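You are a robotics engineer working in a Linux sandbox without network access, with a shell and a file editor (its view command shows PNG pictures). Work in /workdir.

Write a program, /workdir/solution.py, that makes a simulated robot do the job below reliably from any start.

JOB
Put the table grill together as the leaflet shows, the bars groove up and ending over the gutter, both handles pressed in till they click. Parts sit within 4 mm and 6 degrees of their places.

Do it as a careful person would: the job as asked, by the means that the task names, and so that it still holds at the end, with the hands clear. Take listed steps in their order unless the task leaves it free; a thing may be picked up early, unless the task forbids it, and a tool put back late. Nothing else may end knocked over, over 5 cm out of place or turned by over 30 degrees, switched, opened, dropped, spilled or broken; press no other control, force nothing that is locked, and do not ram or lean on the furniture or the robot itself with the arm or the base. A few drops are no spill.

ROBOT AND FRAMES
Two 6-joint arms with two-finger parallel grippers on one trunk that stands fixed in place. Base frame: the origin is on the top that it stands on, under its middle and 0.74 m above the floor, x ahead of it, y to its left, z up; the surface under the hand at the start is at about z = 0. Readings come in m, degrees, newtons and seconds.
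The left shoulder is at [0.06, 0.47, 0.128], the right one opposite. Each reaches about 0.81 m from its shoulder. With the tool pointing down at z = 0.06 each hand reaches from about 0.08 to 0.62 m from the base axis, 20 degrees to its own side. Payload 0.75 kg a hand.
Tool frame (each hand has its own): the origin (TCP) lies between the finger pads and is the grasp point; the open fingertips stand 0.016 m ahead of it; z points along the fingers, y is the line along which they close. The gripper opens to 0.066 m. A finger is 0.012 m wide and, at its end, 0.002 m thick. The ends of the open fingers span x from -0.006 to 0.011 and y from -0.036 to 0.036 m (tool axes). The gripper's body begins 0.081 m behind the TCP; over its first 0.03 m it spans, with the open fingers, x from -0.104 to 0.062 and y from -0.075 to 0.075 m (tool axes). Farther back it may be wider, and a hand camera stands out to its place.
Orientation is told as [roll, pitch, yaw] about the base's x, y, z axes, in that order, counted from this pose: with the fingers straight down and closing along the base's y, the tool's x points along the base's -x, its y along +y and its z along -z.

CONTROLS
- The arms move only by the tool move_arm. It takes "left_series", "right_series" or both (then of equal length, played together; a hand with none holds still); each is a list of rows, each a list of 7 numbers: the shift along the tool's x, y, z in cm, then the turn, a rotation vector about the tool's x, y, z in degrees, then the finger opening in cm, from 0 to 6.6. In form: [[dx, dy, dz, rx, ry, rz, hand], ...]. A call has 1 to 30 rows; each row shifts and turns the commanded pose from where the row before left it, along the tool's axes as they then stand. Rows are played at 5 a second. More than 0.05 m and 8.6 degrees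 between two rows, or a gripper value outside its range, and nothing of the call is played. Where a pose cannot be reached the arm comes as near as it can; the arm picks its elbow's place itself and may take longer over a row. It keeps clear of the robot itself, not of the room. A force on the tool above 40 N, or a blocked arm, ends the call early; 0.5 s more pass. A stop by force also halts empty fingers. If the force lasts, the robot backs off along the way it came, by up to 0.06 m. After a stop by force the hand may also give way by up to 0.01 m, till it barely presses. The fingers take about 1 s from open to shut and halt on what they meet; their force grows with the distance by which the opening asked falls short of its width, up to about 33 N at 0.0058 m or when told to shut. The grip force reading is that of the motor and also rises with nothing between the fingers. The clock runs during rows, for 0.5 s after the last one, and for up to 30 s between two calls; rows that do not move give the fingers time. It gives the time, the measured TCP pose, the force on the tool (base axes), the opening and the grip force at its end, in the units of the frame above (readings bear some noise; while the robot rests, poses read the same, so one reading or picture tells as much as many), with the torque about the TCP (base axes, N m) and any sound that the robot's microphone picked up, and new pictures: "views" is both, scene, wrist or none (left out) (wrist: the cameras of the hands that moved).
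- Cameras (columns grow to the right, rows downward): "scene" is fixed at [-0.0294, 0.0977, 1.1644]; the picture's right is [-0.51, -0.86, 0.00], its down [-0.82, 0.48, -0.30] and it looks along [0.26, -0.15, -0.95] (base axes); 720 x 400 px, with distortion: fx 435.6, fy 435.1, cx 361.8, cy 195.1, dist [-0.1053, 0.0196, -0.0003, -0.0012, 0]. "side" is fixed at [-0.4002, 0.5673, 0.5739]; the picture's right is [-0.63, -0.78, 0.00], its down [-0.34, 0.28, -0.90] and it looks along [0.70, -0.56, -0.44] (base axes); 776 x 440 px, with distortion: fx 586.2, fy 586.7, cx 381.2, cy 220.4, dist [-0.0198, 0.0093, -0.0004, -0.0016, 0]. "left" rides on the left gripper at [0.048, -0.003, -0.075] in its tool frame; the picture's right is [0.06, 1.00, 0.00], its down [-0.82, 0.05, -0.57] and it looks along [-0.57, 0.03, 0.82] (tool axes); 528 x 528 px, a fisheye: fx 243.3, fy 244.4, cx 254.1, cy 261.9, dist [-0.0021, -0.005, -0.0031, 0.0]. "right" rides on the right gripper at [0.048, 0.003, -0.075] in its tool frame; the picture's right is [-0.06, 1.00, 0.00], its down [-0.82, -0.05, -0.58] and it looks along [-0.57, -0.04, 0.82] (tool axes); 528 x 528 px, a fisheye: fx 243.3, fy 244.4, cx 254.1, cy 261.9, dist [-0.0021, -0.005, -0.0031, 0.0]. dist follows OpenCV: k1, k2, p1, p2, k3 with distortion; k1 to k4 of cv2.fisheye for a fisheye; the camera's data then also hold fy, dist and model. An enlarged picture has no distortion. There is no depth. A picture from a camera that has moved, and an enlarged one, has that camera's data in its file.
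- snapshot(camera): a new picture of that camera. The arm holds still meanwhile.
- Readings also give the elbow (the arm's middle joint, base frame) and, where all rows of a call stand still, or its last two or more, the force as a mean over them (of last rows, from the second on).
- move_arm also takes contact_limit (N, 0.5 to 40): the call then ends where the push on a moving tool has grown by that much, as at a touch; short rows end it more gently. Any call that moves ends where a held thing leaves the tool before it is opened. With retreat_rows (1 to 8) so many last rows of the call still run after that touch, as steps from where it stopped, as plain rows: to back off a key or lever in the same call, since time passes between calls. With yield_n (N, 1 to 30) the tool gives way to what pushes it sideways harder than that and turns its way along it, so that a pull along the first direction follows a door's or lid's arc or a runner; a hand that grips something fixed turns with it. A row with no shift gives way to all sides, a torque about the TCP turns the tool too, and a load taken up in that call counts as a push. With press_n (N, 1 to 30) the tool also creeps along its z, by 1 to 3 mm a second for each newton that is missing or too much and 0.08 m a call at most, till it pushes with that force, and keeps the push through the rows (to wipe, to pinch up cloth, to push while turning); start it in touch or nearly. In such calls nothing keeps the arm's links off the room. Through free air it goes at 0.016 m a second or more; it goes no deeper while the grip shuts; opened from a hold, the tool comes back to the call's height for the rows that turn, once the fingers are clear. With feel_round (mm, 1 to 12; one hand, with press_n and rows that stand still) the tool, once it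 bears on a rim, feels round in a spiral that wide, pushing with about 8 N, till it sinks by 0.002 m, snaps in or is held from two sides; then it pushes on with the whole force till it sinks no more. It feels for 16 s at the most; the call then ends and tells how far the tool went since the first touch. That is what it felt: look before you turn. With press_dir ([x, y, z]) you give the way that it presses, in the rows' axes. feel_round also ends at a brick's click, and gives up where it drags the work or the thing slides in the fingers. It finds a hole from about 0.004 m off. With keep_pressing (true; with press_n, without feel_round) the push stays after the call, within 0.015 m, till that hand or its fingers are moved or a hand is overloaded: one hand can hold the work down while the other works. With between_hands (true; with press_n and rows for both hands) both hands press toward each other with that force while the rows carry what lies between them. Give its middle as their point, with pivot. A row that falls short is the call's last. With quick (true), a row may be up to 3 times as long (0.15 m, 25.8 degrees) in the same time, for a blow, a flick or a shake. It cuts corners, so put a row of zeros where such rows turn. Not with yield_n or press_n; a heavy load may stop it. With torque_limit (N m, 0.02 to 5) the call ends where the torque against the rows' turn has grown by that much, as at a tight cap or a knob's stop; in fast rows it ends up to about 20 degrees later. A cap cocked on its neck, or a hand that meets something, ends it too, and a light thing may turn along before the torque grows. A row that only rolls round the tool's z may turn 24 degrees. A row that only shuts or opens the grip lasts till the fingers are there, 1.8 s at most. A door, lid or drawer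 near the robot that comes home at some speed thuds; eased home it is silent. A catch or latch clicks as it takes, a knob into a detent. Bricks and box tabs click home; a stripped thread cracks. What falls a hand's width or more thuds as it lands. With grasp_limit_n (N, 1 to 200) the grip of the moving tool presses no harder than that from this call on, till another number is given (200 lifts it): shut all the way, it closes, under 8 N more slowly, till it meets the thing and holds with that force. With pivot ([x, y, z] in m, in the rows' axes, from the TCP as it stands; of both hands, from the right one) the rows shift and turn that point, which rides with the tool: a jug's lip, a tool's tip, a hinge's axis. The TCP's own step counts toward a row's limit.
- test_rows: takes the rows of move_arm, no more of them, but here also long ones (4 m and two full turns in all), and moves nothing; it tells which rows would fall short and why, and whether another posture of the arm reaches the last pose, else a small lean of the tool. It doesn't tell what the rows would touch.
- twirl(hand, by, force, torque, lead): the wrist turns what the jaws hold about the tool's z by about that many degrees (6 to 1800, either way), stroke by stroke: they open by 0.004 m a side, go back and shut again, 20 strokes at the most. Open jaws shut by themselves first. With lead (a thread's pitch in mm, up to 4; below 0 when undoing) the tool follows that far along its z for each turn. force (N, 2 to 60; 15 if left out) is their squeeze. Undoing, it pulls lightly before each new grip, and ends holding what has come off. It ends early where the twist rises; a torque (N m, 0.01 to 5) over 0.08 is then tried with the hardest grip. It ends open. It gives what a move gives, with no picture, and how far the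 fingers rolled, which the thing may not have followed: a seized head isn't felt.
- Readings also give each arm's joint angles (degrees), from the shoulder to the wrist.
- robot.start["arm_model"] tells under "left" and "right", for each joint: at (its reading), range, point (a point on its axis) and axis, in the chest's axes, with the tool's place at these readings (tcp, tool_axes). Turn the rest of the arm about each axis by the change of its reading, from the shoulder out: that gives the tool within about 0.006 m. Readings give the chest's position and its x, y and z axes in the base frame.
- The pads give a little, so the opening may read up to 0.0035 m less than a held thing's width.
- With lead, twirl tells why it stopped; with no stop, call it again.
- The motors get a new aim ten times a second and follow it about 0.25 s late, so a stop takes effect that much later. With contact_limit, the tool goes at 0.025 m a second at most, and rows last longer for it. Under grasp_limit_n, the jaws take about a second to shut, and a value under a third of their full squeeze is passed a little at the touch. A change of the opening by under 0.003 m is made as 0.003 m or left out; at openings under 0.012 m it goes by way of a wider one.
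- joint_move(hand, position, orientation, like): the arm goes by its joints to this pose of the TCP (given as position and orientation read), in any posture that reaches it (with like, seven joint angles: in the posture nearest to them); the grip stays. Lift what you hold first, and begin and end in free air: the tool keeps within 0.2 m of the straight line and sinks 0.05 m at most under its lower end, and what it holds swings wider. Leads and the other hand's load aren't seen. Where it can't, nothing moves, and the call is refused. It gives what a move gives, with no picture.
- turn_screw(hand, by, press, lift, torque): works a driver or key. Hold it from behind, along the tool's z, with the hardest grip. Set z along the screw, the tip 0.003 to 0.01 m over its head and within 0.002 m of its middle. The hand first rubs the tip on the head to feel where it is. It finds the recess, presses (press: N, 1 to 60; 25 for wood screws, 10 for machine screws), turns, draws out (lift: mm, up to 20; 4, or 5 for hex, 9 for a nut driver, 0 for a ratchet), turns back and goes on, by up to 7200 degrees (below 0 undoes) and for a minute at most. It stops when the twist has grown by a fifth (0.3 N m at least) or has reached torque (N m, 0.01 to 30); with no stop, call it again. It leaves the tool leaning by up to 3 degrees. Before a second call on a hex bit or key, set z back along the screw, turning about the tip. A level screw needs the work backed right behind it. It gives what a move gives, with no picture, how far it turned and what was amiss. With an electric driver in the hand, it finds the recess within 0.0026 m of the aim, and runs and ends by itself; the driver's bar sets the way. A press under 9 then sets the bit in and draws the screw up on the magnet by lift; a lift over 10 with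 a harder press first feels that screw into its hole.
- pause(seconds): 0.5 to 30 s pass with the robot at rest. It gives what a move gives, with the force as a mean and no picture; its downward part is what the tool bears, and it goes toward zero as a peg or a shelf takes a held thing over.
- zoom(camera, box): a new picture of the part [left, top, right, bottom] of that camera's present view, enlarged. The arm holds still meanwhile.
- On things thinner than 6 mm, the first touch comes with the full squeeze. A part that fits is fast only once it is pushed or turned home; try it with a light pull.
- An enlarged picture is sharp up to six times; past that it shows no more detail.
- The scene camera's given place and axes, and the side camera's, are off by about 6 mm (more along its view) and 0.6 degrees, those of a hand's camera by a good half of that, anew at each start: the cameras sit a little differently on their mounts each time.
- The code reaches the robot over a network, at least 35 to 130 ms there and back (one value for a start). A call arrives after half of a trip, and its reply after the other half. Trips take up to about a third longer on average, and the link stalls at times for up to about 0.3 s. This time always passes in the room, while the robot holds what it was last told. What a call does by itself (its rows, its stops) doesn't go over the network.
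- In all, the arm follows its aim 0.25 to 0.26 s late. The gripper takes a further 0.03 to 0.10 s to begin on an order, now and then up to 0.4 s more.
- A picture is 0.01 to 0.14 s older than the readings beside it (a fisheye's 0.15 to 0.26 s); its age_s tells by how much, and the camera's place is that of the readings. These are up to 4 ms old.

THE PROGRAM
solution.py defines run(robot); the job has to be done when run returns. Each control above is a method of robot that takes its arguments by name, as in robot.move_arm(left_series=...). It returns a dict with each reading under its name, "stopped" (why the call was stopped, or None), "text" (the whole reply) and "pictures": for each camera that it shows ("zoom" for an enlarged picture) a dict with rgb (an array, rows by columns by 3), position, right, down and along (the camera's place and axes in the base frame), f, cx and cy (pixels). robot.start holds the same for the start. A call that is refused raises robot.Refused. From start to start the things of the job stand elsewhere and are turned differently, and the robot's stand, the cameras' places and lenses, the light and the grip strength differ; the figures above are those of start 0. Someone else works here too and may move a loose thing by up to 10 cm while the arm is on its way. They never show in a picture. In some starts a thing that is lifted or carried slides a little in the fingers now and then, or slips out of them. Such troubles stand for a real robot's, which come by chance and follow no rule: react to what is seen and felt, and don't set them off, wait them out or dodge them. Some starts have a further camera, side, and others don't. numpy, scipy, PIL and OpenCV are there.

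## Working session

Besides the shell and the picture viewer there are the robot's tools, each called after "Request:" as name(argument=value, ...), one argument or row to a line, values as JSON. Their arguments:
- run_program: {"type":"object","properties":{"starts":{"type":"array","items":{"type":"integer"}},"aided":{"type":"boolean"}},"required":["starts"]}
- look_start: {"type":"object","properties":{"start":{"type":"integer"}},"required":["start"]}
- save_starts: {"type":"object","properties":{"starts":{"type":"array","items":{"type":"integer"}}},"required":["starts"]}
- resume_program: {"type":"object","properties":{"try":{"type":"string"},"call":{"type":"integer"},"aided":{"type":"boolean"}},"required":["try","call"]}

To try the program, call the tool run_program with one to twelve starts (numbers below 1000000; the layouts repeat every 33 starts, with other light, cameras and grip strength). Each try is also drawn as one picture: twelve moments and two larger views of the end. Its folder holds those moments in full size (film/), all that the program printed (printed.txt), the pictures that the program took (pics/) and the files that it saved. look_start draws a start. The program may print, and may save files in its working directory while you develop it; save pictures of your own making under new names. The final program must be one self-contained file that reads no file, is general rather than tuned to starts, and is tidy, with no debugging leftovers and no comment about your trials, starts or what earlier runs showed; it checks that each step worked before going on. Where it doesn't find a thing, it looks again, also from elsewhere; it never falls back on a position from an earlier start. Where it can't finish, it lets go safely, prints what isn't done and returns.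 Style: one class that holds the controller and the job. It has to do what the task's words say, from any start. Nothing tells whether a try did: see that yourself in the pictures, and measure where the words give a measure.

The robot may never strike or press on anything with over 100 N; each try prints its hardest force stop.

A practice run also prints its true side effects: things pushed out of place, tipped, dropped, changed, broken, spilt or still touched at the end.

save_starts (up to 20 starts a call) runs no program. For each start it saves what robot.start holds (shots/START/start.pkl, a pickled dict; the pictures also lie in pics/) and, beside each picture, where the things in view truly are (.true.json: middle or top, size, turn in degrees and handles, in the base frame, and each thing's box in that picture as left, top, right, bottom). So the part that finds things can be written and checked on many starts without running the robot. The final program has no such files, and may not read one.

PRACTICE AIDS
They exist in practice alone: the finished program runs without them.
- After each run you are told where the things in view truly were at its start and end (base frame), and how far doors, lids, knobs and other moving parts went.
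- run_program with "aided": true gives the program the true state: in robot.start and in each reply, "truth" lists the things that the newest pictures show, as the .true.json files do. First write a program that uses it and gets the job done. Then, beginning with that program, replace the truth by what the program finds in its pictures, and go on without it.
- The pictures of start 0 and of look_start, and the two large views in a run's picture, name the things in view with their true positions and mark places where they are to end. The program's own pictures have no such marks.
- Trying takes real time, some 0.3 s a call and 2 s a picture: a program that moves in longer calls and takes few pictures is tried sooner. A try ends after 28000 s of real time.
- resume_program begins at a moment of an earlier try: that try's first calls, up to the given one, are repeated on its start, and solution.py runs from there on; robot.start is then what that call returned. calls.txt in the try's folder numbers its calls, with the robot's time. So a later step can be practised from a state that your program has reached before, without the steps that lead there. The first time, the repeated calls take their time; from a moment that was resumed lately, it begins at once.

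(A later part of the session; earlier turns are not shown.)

```bash
cd /workdir; ls -la . src tools data runs; wc -l src/*.py
```

```text
.:
total 64
drwxr-xr-x  9 agent agent  4096 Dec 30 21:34 .
drwxr-xr-x 22 root  root   4096 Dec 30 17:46 ..
drwxr-xr-x  2 agent agent  4096 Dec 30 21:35 data
drwxr-xr-x  2 agent agent  4096 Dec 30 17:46 pics
drwxr-xr-x 18 agent agent  4096 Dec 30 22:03 runs
drwxr-xr-x 22 agent agent  4096 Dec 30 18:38 shots
-rw-r--r--  1 agent agent 23608 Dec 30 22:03 solution.py
drwxr-xr-x  2 agent agent  4096 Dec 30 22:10 src
drwxr-xr-x  3 agent agent  4096 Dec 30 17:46 start0
drwxr-xr-x  2 agent agent  4096 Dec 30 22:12 tools

data:
total 76
drwxr-xr-x 2 agent agent  4096 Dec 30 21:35 .
drwxr-xr-x 9 agent agent  4096 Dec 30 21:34 ..
-rw-r--r-- 1 agent agent  3230 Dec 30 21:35 cam.pkl
-rw-r--r-- 1 agent agent 61442 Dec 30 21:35 kin004.pkl

runs:
total 72
drwxr-xr-x 18 agent agent 4096 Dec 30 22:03 .
drwxr-xr-x  9 agent agent 4096 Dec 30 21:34 ..
drwxr-xr-x  4 agent agent 4096 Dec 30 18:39 002_start0
drwxr-xr-x  4 agent agent 4096 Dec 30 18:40 003_start0
drwxr-xr-x  4 agent agent 4096 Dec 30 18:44 004_start0
drwxr-xr-x  4 agent agent 4096 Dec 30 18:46 005_start0
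drwxr-xr-x  4 agent agent 4096 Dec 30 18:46 005_start2
drwxr-xr-x  4 agent agent 4096 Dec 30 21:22 006_start1
drwxr-xr-x  4 agent agent 4096 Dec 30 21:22 006_start12
drwxr-xr-x  4 agent agent 4096 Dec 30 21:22 006_start13
drwxr-xr-x  4 agent agent 4096 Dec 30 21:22 006_start19
drwxr-xr-x  4 agent agent 4096 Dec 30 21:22 006_start3
drwxr-xr-x  4 agent agent 4096 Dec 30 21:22 006_start4
drwxr-xr-x  4 agent agent 4096 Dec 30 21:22 006_start5
drwxr-xr-x  4 agent agent 4096 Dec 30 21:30 007_start2
drwxr-xr-x  4 agent agent 4096 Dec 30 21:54 008_start0
drwxr-xr-x  4 agent agent 4096 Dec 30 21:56 009_start0
drwxr-xr-x  4 agent agent 4096 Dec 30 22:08 010_start0

src:
total 52
drwxr-xr-x 2 agent agent  4096 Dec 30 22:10 .
drwxr-xr-x 9 agent agent  4096 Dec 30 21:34 ..
-rw-r--r-- 1 agent agent 13990 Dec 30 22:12 a_geom.py
-rw-r--r-- 1 agent agent  4368 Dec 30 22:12 b_parts.py
-rw-r--r-- 1 agent agent  3209 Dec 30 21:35 c_arm.py
-rw-r--r-- 1 agent agent 13917 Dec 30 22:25 d_find.py

tools:
total 80
drwxr-xr-x 2 agent agent  4096 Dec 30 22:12 .
drwxr-xr-x 9 agent agent  4096 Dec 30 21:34 ..
-rw-r--r-- 1 agent agent   346 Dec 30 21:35 build.py
-rw-r--r-- 1 agent agent  3145 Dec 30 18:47 collect.py
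-rw-r--r-- 1 agent agent  2265 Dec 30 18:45 dev.py
-rw-r--r-- 1 agent agent  2555 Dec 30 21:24 fitdims.py
-rw-r--r-- 1 agent agent 35490 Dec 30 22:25 lib.py
-rw-r--r-- 1 agent agent  6582 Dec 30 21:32 models0.py
-rw-r--r-- 1 agent agent   570 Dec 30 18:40 mont.py
-rw-r--r-- 1 agent agent  2259 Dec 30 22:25 t_survey.py
-rw-r--r-- 1 agent agent   281 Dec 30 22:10 truth.py
  306 src/a_geom.py
   93 src/b_parts.py
   67 src/c_arm.py
  248 src/d_find.py
  714 total
```

```bash
cd /workdir; cat src/a_geom.py
```

```text
import itertools
from types import SimpleNamespace as Record

import cv2
import numpy as np
from scipy.spatial import ConvexHull
from scipy.spatial.transform import Rotation

MM = 1e-3
DEG = np.pi / 180
UP = np.array([0.0, 0.0, 1.0])
inv = np.linalg.inv
norm = np.linalg.norm


# ---------------------------------------------------------------- poses

def turn(vector):
    """Rotation matrix of a rotation vector."""
    return cv2.Rodrigues(np.asarray(vector, float))[0]


def turn_of(matrix):
    """Rotation vector of a rotation matrix."""
    return Rotation.from_matrix(matrix).as_rotvec()


def pose(position=(0, 0, 0), axes=np.eye(3)):
    T = np.eye(4)
    T[:3, :3], T[:3, 3] = axes, position
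    return T


def spin(x=0.0, y=0.0, z=0.0):
    """Pose that only turns, by a rotation vector in degrees."""
    return pose(axes=turn(np.array([x, y, z]) * DEG))


def apply(T, points):
    return points @ T[:3, :3].T + T[:3, 3]


def nudged(T, twist):
    """T shifted by twist[:3] and turned about its own origin by twist[3:], both in outer axes."""
    return pose(T[:3, 3] + twist[:3], turn(twist[3:]) @ T[:3, :3])


def twist_between(A, B):
    """The twist with nudged(A, twist) == B."""
    return np.r_[B[:3, 3] - A[:3, 3], turn_of(B[:3, :3] @ A[:3, :3].T)]


def shifted(T, shift):
    return pose(T[:3, 3] + shift, T[:3, :3])


def level(T):
    """The upright pose on the table under T whose x points the same way."""
    return pose([T[0, 3], T[1, 3], 0], turn(UP * np.arctan2(T[1, 0], T[0, 0])))


def spread(shift_mm, turn_deg, axes=np.eye(3)):
    """Covariance of a twist from its deviations along the given axes."""
    deviations = np.r_[np.ones(3) * shift_mm * MM, np.ones(3) * turn_deg * DEG]
    B = np.kron(np.eye(2), axes)
    return B @ np.diag(deviations ** 2) @ B.T


def lever(arm):
    """Matrix that carries a twist from one point to the point `arm` away from it."""
    L = np.eye(6)
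    L[:3, 3:] = np.cross(np.eye(3), arm).T
    return L


# ---------------------------------------------------------------- shapes (given in mm)

def box(x, y, z):
    return np.array(list(itertools.product(x, y, z)), float)


def prism(outline, axis, ends):
    return np.array([np.insert(np.asarray(p, float), axis, e) for p in outline for e in ends])


def circle(centre, radius, sides=20):
    angles = np.arange(sides) * 2 * np.pi / sides
    return np.column_stack([np.cos(angles), np.sin(angles)]) * radius + centre


def tray(x, y, z, wall, floor):
    """Open box with half-lengths x and y."""
    rise = (z[0] + floor, z[1])
    return ([box((-x, x), (-y, y), (z[0], rise[0]))]
            + [box((s * x, s * (x - wall)), (wall - y, y - wall), rise) for s in (-1, 1)]
            + [box((-x, x), (s * y, s * (y - wall)), rise) for s in (-1, 1)])


def depth_inside(shape, points):
    """How deep each point lies in the shape; negative outside."""
    heights = points @ shape.planes[:, :3].T + shape.planes[:, 3]
    return -np.maximum.reduceat(heights, shape.first, axis=-1).min(-1)


def make_shape(solids, rings=(), step=10.0):
    """Union of convex solids, with its edges cut into short pieces. Rings are drawn on its upward faces."""
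    planes, first, pieces = [], [], []

    def add_edge(a, b, one, other):
        count = max(1, round(norm(b - a) / (step * MM)))
        for k in range(count):
            pieces.append([a + (b - a) * (k + 0.5) / count, (b - a) / count / 2, one, other])

    for corners in solids:
        hull = ConvexHull(corners * MM)
        first.append(sum(map(len, planes)))
        planes.append(np.unique(hull.equations.round(7), axis=0))
        for face, neighbours in enumerate(hull.neighbors):
            for k, other in enumerate(neighbours):
                normals = hull.equations[[face, other], :3]
                if face < other and normals[0] @ normals[1] < 0.9999:
                    add_edge(*hull.points[np.delete(hull.simplices[face], k)], *normals)
    shape = Record(planes=np.vstack(planes), first=np.array(first), corners=np.vstack(solids) * MM,
                   solids=[corners * MM for corners in solids])
    mid, half, one, other = np.array(pieces).transpose(1, 0, 2)
    across = np.cross(half / norm(half, axis=1)[:, None], one)
    angles = (np.arange(24) + 0.5) * np.pi / 12
    around = mid + 0.2 * MM * (np.cos(angles)[:, None, None] * one + np.sin(angles)[:, None, None] * across)
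    filled = (depth_inside(shape, around) > 0).sum(0)
    smooth = (one * other).sum(1) > 0.9
    real = (filled < 21) & ((filled != 12) | smooth)
    real &= ~np.triu(norm(mid[:, None] - mid, axis=2) < 0.3 * MM, 1).any(0)
    pieces = [piece for piece, keep in zip(pieces, real) if keep]
    for centre, radius, height in rings:
        outline = np.insert(circle(centre, radius, 12 if radius > 8 else 8), 2, height, axis=1) * MM
        middle = outline.mean(0)
        for a, b in zip(outline, np.roll(outline, 1, 0)):
            bulge = radius * MM / norm((a + b) / 2 - middle)
            pieces.append([middle + ((a + b) / 2 - middle) * (1 + 2 * bulge) / 3, (b - a) / 2, UP, UP])
    shape.mid, shape.half, shape.one, shape.other = np.array(pieces).transpose(1, 0, 2)
    bend = (shape.one * shape.other).sum(1)
    shape.smooth = (bend > 0.9) & (bend < 0.9999)
    shape.low, shape.high = shape.corners.min(0), shape.corners.max(0)
    return shape


def hidden_by(shape, eye, points):
    """Which points the shape hides from the eye (all in the shape's frame)."""
    hidden = np.zeros(len(points), bool)
    rays = points - eye
    with np.errstate(divide="ignore", invalid="ignore"):
        a, b = (shape.low - eye) / rays, (shape.high - eye) / rays
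        enter, leave = np.minimum(a, b).max(1), np.maximum(a, b).min(1)
        near = np.flatnonzero((enter < leave) & (enter < 1) & (leave > 0))
        height = shape.planes[:, :3] @ eye + shape.planes[:, 3] + 0.15 * MM
        slope = rays[near] @ shape.planes[:, :3].T
        cross = -height / slope
    if len(near):
        enter = np.maximum.reduceat(np.where(slope < 0, cross, 0), shape.first, axis=1)
        leave = np.minimum.reduceat(np.where(slope >= 0, cross, 1), shape.first, axis=1)
        hidden[near] = (enter < np.minimum(leave, 1)).any(1)
    return hidden


# ---------------------------------------------------------------- pictures

def make_view(picture):
    """A picture with its camera's nominal pose and a logarithmic copy, in which edges are sought."""
    u, _, vt = np.linalg.svd(np.column_stack([picture["right"], picture["down"], picture["along"]]))
    rgb = np.asarray(picture["rgb"])
    return Record(rgb=rgb, log=cv2.GaussianBlur(np.log(rgb.astype(np.float32) + 16), (0, 0), 0.6),
                  T=pose(picture["position"], u @ vt), f=np.array([picture["f"], picture.get("fy", picture["f"])]),
                  centre=np.array([picture["cx"], picture["cy"]]), dist=picture.get("dist"),
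                  fisheye=picture.get("model") == "fisheye", size=np.array(rgb.shape[1::-1]))


def project(view, points):
    """Pixels of points given in the camera's frame."""
    xy, z = points[..., :2], points[..., 2:]
    if view.fisheye:
        r = norm(xy, axis=-1, keepdims=True) + 1e-12
        angle = np.minimum(np.arctan2(r, z), 1.6)
        xy = xy / r * angle * np.polyval([*view.dist[::-1], 1], angle ** 2)
    else:
        xy = xy / np.maximum(z, 1e-3)
        if view.dist is not None:
            k1, k2, p1, p2, k3 = view.dist
            xy = np.clip(xy, -1.5, 1.5)
            r2 = (xy ** 2).sum(-1, keepdims=True)
            slant = np.array([p2, p1])
            xy = xy * (np.polyval([k3, k2, k1, 1], r2) + 2 * (xy @ slant)[..., None]) + slant * r2
    return xy * view.f + view.centre


def in_view(view, pixels, margin=4):
    inside = ((pixels > margin) & (pixels < view.size - 1 - margin)).all(-1)
    if view.fisheye:
        inside &= norm(pixels - view.centre, axis=-1) < view.size[0] / 2 - margin
    return inside


def sample(image, pixels):
    pixels = pixels.astype(np.float32)
    return cv2.remap(image, pixels[..., 0], pixels[..., 1], cv2.INTER_LINEAR, borderMode=cv2.BORDER_REPLICATE)


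def visible_edges(view, camera, shape, T, blockers=()):
    """Indices of the shape's edge pieces that the camera sees; blockers are further (shape, pose) pairs."""
    eye = apply(inv(T), camera[:3, 3])
    rays = eye - shape.mid
    facing = (rays * shape.one).sum(1) > 0, (rays * shape.other).sum(1) > 0
    seen = np.where(shape.smooth, facing[0] ^ facing[1], facing[0] | facing[1])
    seen &= in_view(view, project(view, apply(inv(camera) @ T, shape.mid)))
    index = np.flatnonzero(seen)
    for blocker, B in [(shape, T), *blockers]:
        into = inv(B) @ T
        ends = np.vstack([shape.mid[index] + k * shape.half[index] for k in (-0.7, 0.7)])
        hidden = hidden_by(blocker, apply(into, eye), apply(into, ends))
        index = index[~hidden.reshape(2, -1).any(0)]
    return index


def measure_edges(view, camera, mid, half, origin, covariance, most=5):
    """Seeks picture edges across each model piece, as far as the pose's covariance asks.

    Gives how each piece moves in the picture with a twist of the model about origin, and the offsets and
    strengths of the edges found.
    """
    into = inv(camera)
    centre = project(view, apply(into, mid))
    along = (project(view, apply(into, mid + half)) - project(view, apply(into, mid - half))) / 2
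    length = norm(along, axis=1) + 1e-9
    normal = along[:, ::-1] * [1, -1] / length[:, None]
    push = np.column_stack([((project(view, apply(into, mid + e * 1e-5)) - centre) * normal).sum(1)
                            for e in np.eye(3)]) / 1e-5
    jacobian = np.hstack([push, np.cross(mid - origin, push)])
    reach = np.clip(3 * np.sqrt(((jacobian @ covariance) * jacobian).sum(1)) + 2.5, 0, 70)
    steps = np.arange(-int(reach.max()) - 3, int(reach.max()) + 4)
    line = centre[:, None] + normal[:, None] * steps[:, None]
    profile = np.mean([sample(view.log, line + k * along[:, None]) for k in np.linspace(-0.8, 0.8, 7)], axis=0)
    slope = norm(profile[:, 2:] - profile[:, :-2], axis=2) / 2
    before, here, after = slope[:, :-2], slope[:, 1:-1], slope[:, 2:]
    offsets = steps[2:-2] + 0.5 * (after - before) / np.maximum(2 * here - before - after, 1e-6)
    peak = (here >= before) & (here > after) & (np.abs(offsets) < reach[:, None]) & in_view(view, line[:, 2:-2], 2)
    strength = np.where(peak, here ** 2 / (here ** 2 + 0.03 ** 2), 0)
    order = np.argsort(-np.where(peak, here * np.exp(-(offsets / reach[:, None]) ** 2), 0), axis=1)[:, :most]
    strength = np.take_along_axis(strength, order, 1)
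    offsets = np.where(strength > 0, np.take_along_axis(offsets, order, 1), 0)
    return Record(jacobian=jacobian, offsets=offsets, strength=strength, weight=np.minimum(length / 4, 1),
                  centre=centre, normal=normal)


def agree(found, twists, blur):
    """For each twist and piece: how well a found edge lies under the piece, and that edge's offset."""
    miss = found.offsets - (twists @ found.jacobian.T)[..., None]
    fit = found.strength * np.exp(-0.5 * (miss / blur) ** 2)
    return fit.max(-1), (fit * found.offsets).sum(-1) / (fit.sum(-1) + 1e-12)


def solve_edges(found, mean, covariance, search, tries, rng):
    """The twist that lays most pieces on found edges, under a Gaussian prior; and its information matrix."""
    J, prior = found.jacobian, inv(covariance)
    width = max(np.sqrt(((J @ search) * J).sum(1).mean()), 0.8)
    twists = rng.multivariate_normal(np.zeros(6), search, 8 * tries, method="cholesky")
    twists[0] = 0
    blurs = np.geomspace(np.clip(width / 3, 0.9, 6), 0.7, 9)
    for k, blur in enumerate(blurs):
        fit, target = agree(found, twists, blur)
        merit = 0.6 * fit @ found.weight - 0.5 * (((twists - mean) @ prior) * (twists - mean)).sum(1)
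        keep = np.argsort(-merit)[:tries if k < 6 else 4]
        trust = 0.6 * found.weight * fit[keep] / (fit[keep] + 0.3) / blur ** 2
        information = (trust[:, None] * J.T) @ J
        twists = np.linalg.solve(information + prior, ((trust * target[keep]) @ J + prior @ mean)[..., None])[..., 0]
    return twists[0], information[0]


def fit_pose(sights, T, covariance, tries=48, guess=None):
    """Fits the pose T of a rigid group to pictures.

    sights are (view, camera pose, [(shape, pose in the group)], blockers). The covariance is that of T.
    Gives the pose, what the pictures tell about it, the share of the pieces that lie on edges and their number.
    """
    rng = np.random.default_rng(0)
    current, search = (T if guess is None else guess), covariance
    result = Record(T=current, information=np.zeros((6, 6)), support=0.0, count=0)
    for count in (tries, max(tries // 2, 1), 1):
        batches = []
        for view, camera, members, blockers in sights:
            placed = [(shape, current @ M) for shape, M in members]
            mids, halves = [], []
            for k, (shape, P) in enumerate(placed):
                index = visible_edges(view, camera, shape, P, placed[:k] + placed[k + 1:] + list(blockers))
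                mids.append(apply(P, shape.mid[index]))
                halves.append(shape.half[index] @ P[:3, :3].T)
            if sum(map(len, mids)):
                batches.append(measure_edges(view, camera, np.vstack(mids), np.vstack(halves), current[:3, 3], search))
        if not batches:
            return result
        found = Record(**{name: np.concatenate([getattr(b, name) for b in batches]) for name in vars(batches[0])})
        twist, information = solve_edges(found, twist_between(current, T), covariance, search, count, rng)
        current = nudged(current, twist)
        search = inv(inv(covariance) + information / 30)
        fit = agree(found, twist, 0.9)[0]
        result = Record(T=current, information=information, count=found.weight.sum(), found=found, agreement=fit,
                        support=fit @ found.weight / (found.weight.sum() + 1e-9))
    return result
```

```bash
cd /workdir; cat src/b_parts.py src/c_arm.py
```

```text
# ---------------------------------------------------------------- the grill's parts and their stands (mm)

NOTCHES = (-95, -57, -19, 19, 57, 95)
SIDES = (-1, 1)


def firebox_shape():
    """Its origin is on the table under the body's middle; the gutter's side is -y, the cup's end +x."""
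    solids = tray(125, 80, (28, 92), 3, 4)
    solids += [box((-101, 101), (-9.3, 9.3), (32, 36)), prism(circle((96, -104), 22, 24), 2, (18, 28.7))]
    rings = [((96, -104), 18.6, 28.7)]
    for s in SIDES:
        solids += [box((s * 125, s * 143), (-40, 40), (64, 88)),
                   box((s * 101, s * 105), (-61.5, 61.5), (32, 38)),
                   box((-105, 105), (s * 61.5, s * 65.5), (32, 38)),
                   box((s * 42, s * 58), (-80, -117), (62.6, 65.7)),
                   box((s * 42, s * 58), (-114, -117), (65.7, 73.7)),
                   box((s * 42, s * 58), (-80, -85), (65.7, 73.7))]
        for t, top, floor in ((1, 101, 83), (-1, 96, 78)):
            rings.append(((s * 134, t * 28), 3.2, 88))
            for u in SIDES:
                post = [(t * 55 + u * y, z) for y, z in ((2.5, 50), (6.5, 50), (6.5, top), (4.5, top), (2.5, top - 4))]
                solids.append(prism(post, 0, (s * 115, s * 122)))
            solids.append(box((s * 115, s * 122), (t * 52.5, t * 57.5), (floor - 6, floor)))
            hip = box((s * 100, s * 118), (t * 55, t * 73), (28,))
            solids.append(np.vstack([hip, hip + [s * 8, t * 8, -28]]))
    return make_shape(solids, rings)


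def bar_shape():
    solids = []
    for s in SIDES:
        solids += [prism([(0, 0), (s * 12, 10.4), (s * 10.5, 11.3), (0, 2)], 0, (-95, 95)),
                   prism([(s * 12, 10.4), (s * 12, 18), (s * 10.5, 18), (s * 10.5, 11.3)], 0, (-95, 95))]
    return make_shape(solids)


def comb(half_length, height, depth, ends, chamfer=0):
    """A strip with six notches."""
    low = height - depth
    solids = [prism([(a, 0), (b, 0), (b, low), (b - 12.5, height), (a + 12.5, height), (a, low)], 1, ends)
              for a, b in zip(NOTCHES, NOTCHES[1:])]
    for s in SIDES:
        outline = [(95, 0), (half_length - chamfer, 0), (half_length, chamfer), (half_length, height),
                   (107.5, height), (95, low)]
        solids.append(prism([(s * x, z) for x, z in outline], 1, ends))
    return solids


def handle_shape():
    """Its origin is the middle of the grip; the pegs point along -z."""
    solids = [np.vstack([prism(circle((0, 0), 9.2), 0, (-36.7, 36.7)), prism(circle((0, 0), 7), 0, (-40, 40))])]
    for s in SIDES:
        centre = (s * 28, 0)
        solids += [np.vstack([prism(circle(centre, 3, 16), 2, (-5, -58.8)), prism(circle(centre, 1.7, 16), 2, (-62.3,))]),
                   prism(circle(centre, 6, 16), 2, (-42.3, -38.3))]
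    return make_shape(solids, step=7)


def rail_rack_shape():
    solids = [box((-100, 100), (-40, 40), (0, 5))]
    solids += [box((s * 72, s * 88), y, (5, 15.5)) for s in SIDES for y in ((-40, -27.8), (-22.2, 22.2), (27.8, 40))]
    return make_shape(solids)


SHAPES = {
    "firebox": firebox_shape(),
    "brick": make_shape([box((-100, 100), (-25, 25), (0, 20))]),
    "pan": make_shape(tray(119.5, 45.5, (0, 19), 1.8, 1.8)),
    "cup": make_shape([prism(circle((0, 0), 18, 24), 2, (0, 34))], [((0, 0), 16.5, 34)]),
    "gutter": make_shape(tray(110, 13.3, (0, 18), 1.5, 1.5)),
    "rail": make_shape(comb(121, 30, 11.15, (-2, 2), 3)),
    "bar": bar_shape(),
    "handle": handle_shape(),
    "rail rack": rail_rack_shape(),
    "bar rack": make_shape(comb(122, 21, 11.15, (-60, -50)) + comb(122, 21, 11.15, (50, 60))
                           + [box((-8, 8), (-50, 50), (0, 5))]),
    "block": make_shape([box((-45, 45), (-50, 50), (0, 24))],
                        [((s * 28, t * 33), 3.4, 24) for s in SIDES for t in SIDES]),
    "leaflet": make_shape([prism([(0, 0), (3, 0), (152, 257), (149, 257)], 1, (-215, 215))], step=20),
}


def finger_shape():
    """The finger on the tool's +y side, with its tip's inner face at y = 0."""
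    def section(half_width, y, z):
        return box((-half_width, half_width), y, (z,))
    solids = [np.vstack([section(6, (0, 1.5), 16), section(22, (5.5, 25), -39)]), box((-20, 20), (6, 25), (-78, -39))]
    solids += [prism(circle((s * 15.5, -48), 11.5, 16), 1, (6, 25)) for s in SIDES]
    return make_shape(solids)


FINGER = finger_shape()
# ---------------------------------------------------------------- the arms

DOWN_AXES = np.diag([-1.0, 1.0, -1.0])
JOINTS = [0, 1, 3, 4, 5, 6]
ELBOW_SET_OFF = np.arctan2(0.05955, 0.3)


def about(axis, angles):
    """Rotation matrices about the x (0), y (1) or z (2) axis."""
    angles = np.asarray(angles)
    R = np.zeros(angles.shape + (3, 3))
    i, j = (axis + 1) % 3, (axis + 2) % 3
    R[..., axis, axis] = 1
    R[..., i, i] = R[..., j, j] = np.cos(angles)
    R[..., j, i] = np.sin(angles)
    R[..., i, j] = -R[..., j, i]
    return R


def read_pose(reply, hand):
    axes = Rotation.from_euler("xyz", reply[hand + "_orientation"], degrees=True).as_matrix() @ DOWN_AXES
    return pose(reply[hand + "_position"], axes)


def arm_geometry(start, hand):
    model = start["arm_model"][hand]
    points = np.array(model["point"])
    signs = np.where(np.isin(JOINTS, (0, 4, 6)), np.sign(model["axis"][0][2]), 1)
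    limits = np.sort(np.array(model["range"])[JOINTS] * signs[:, None] * DEG, axis=1)
    return Record(shoulder=points[1] + start["chest position"], upper=norm(points[3] - points[1]),
                  fore=norm(points[5] - points[3]), tool=norm(model["tcp"] - points[5]), signs=signs, limits=limits)


def forward(arm, q):
    """Tool poses at joint angles q, with each joint's axis and a point on it."""
    waist = about(2, q[..., 0])
    fore = waist @ about(1, q[..., 1] + q[..., 2])
    roll = fore @ about(2, q[..., 3])
    tool = roll @ about(1, q[..., 4]) @ about(2, q[..., 5])
    elbow = arm.shoulder + arm.upper * (waist @ about(1, q[..., 1] + ELBOW_SET_OFF))[..., 2]
    wrist = elbow + arm.fore * fore[..., 2]
    T = np.zeros(q.shape[:-1] + (4, 4))
    T[..., :3, :3], T[..., :3, 3], T[..., 3, 3] = tool, wrist + arm.tool * tool[..., 2], 1
    shoulder = np.broadcast_to(arm.shoulder, elbow.shape)
    axes = np.stack([waist[..., 2], waist[..., 1], waist[..., 1], fore[..., 2], roll[..., 1], tool[..., 2]], -2)
    return T, axes, np.stack([shoulder, shoulder, elbow, wrist, wrist, wrist], -2)


def jacobian_of(arm, q):
    T, axes, points = forward(arm, q)
    return np.vstack([np.cross(axes, T[:3, 3] - points).T, axes.T])


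def inverse(arm, T):
    """Joint angles, elbow up and wrist bent forward, for tool poses; and the angle left to the nearest limit."""
    wrist = T[..., :3, 3] - arm.tool * T[..., :3, 2] - arm.shoulder
    reach = norm(wrist, axis=-1)
    bend = (reach ** 2 - arm.upper ** 2 - arm.fore ** 2) / (2 * arm.upper * arm.fore)
    elbow = np.arccos(np.clip(bend, -1, 1))
    lean = np.arctan2(norm(wrist[..., :2], axis=-1), wrist[..., 2])
    lean = lean - np.arctan2(arm.fore * np.sin(elbow), arm.upper + arm.fore * np.cos(elbow))
    waist = np.arctan2(wrist[..., 1], wrist[..., 0])
    R = np.swapaxes(about(2, waist) @ about(1, lean + elbow), -1, -2) @ T[..., :3, :3]
    q = np.stack([waist, lean - ELBOW_SET_OFF, elbow + ELBOW_SET_OFF, np.arctan2(R[..., 1, 2], R[..., 0, 2]),
                  np.arccos(np.clip(R[..., 2, 2], -1, 1)), np.arctan2(R[..., 2, 1], -R[..., 2, 0])], -1)
    slack = np.minimum(q - arm.limits[:, 0], arm.limits[:, 1] - q).min(-1)
    return q, np.minimum(slack, np.minimum(elbow - 20 * DEG, q[..., 4] - 10 * DEG))
```

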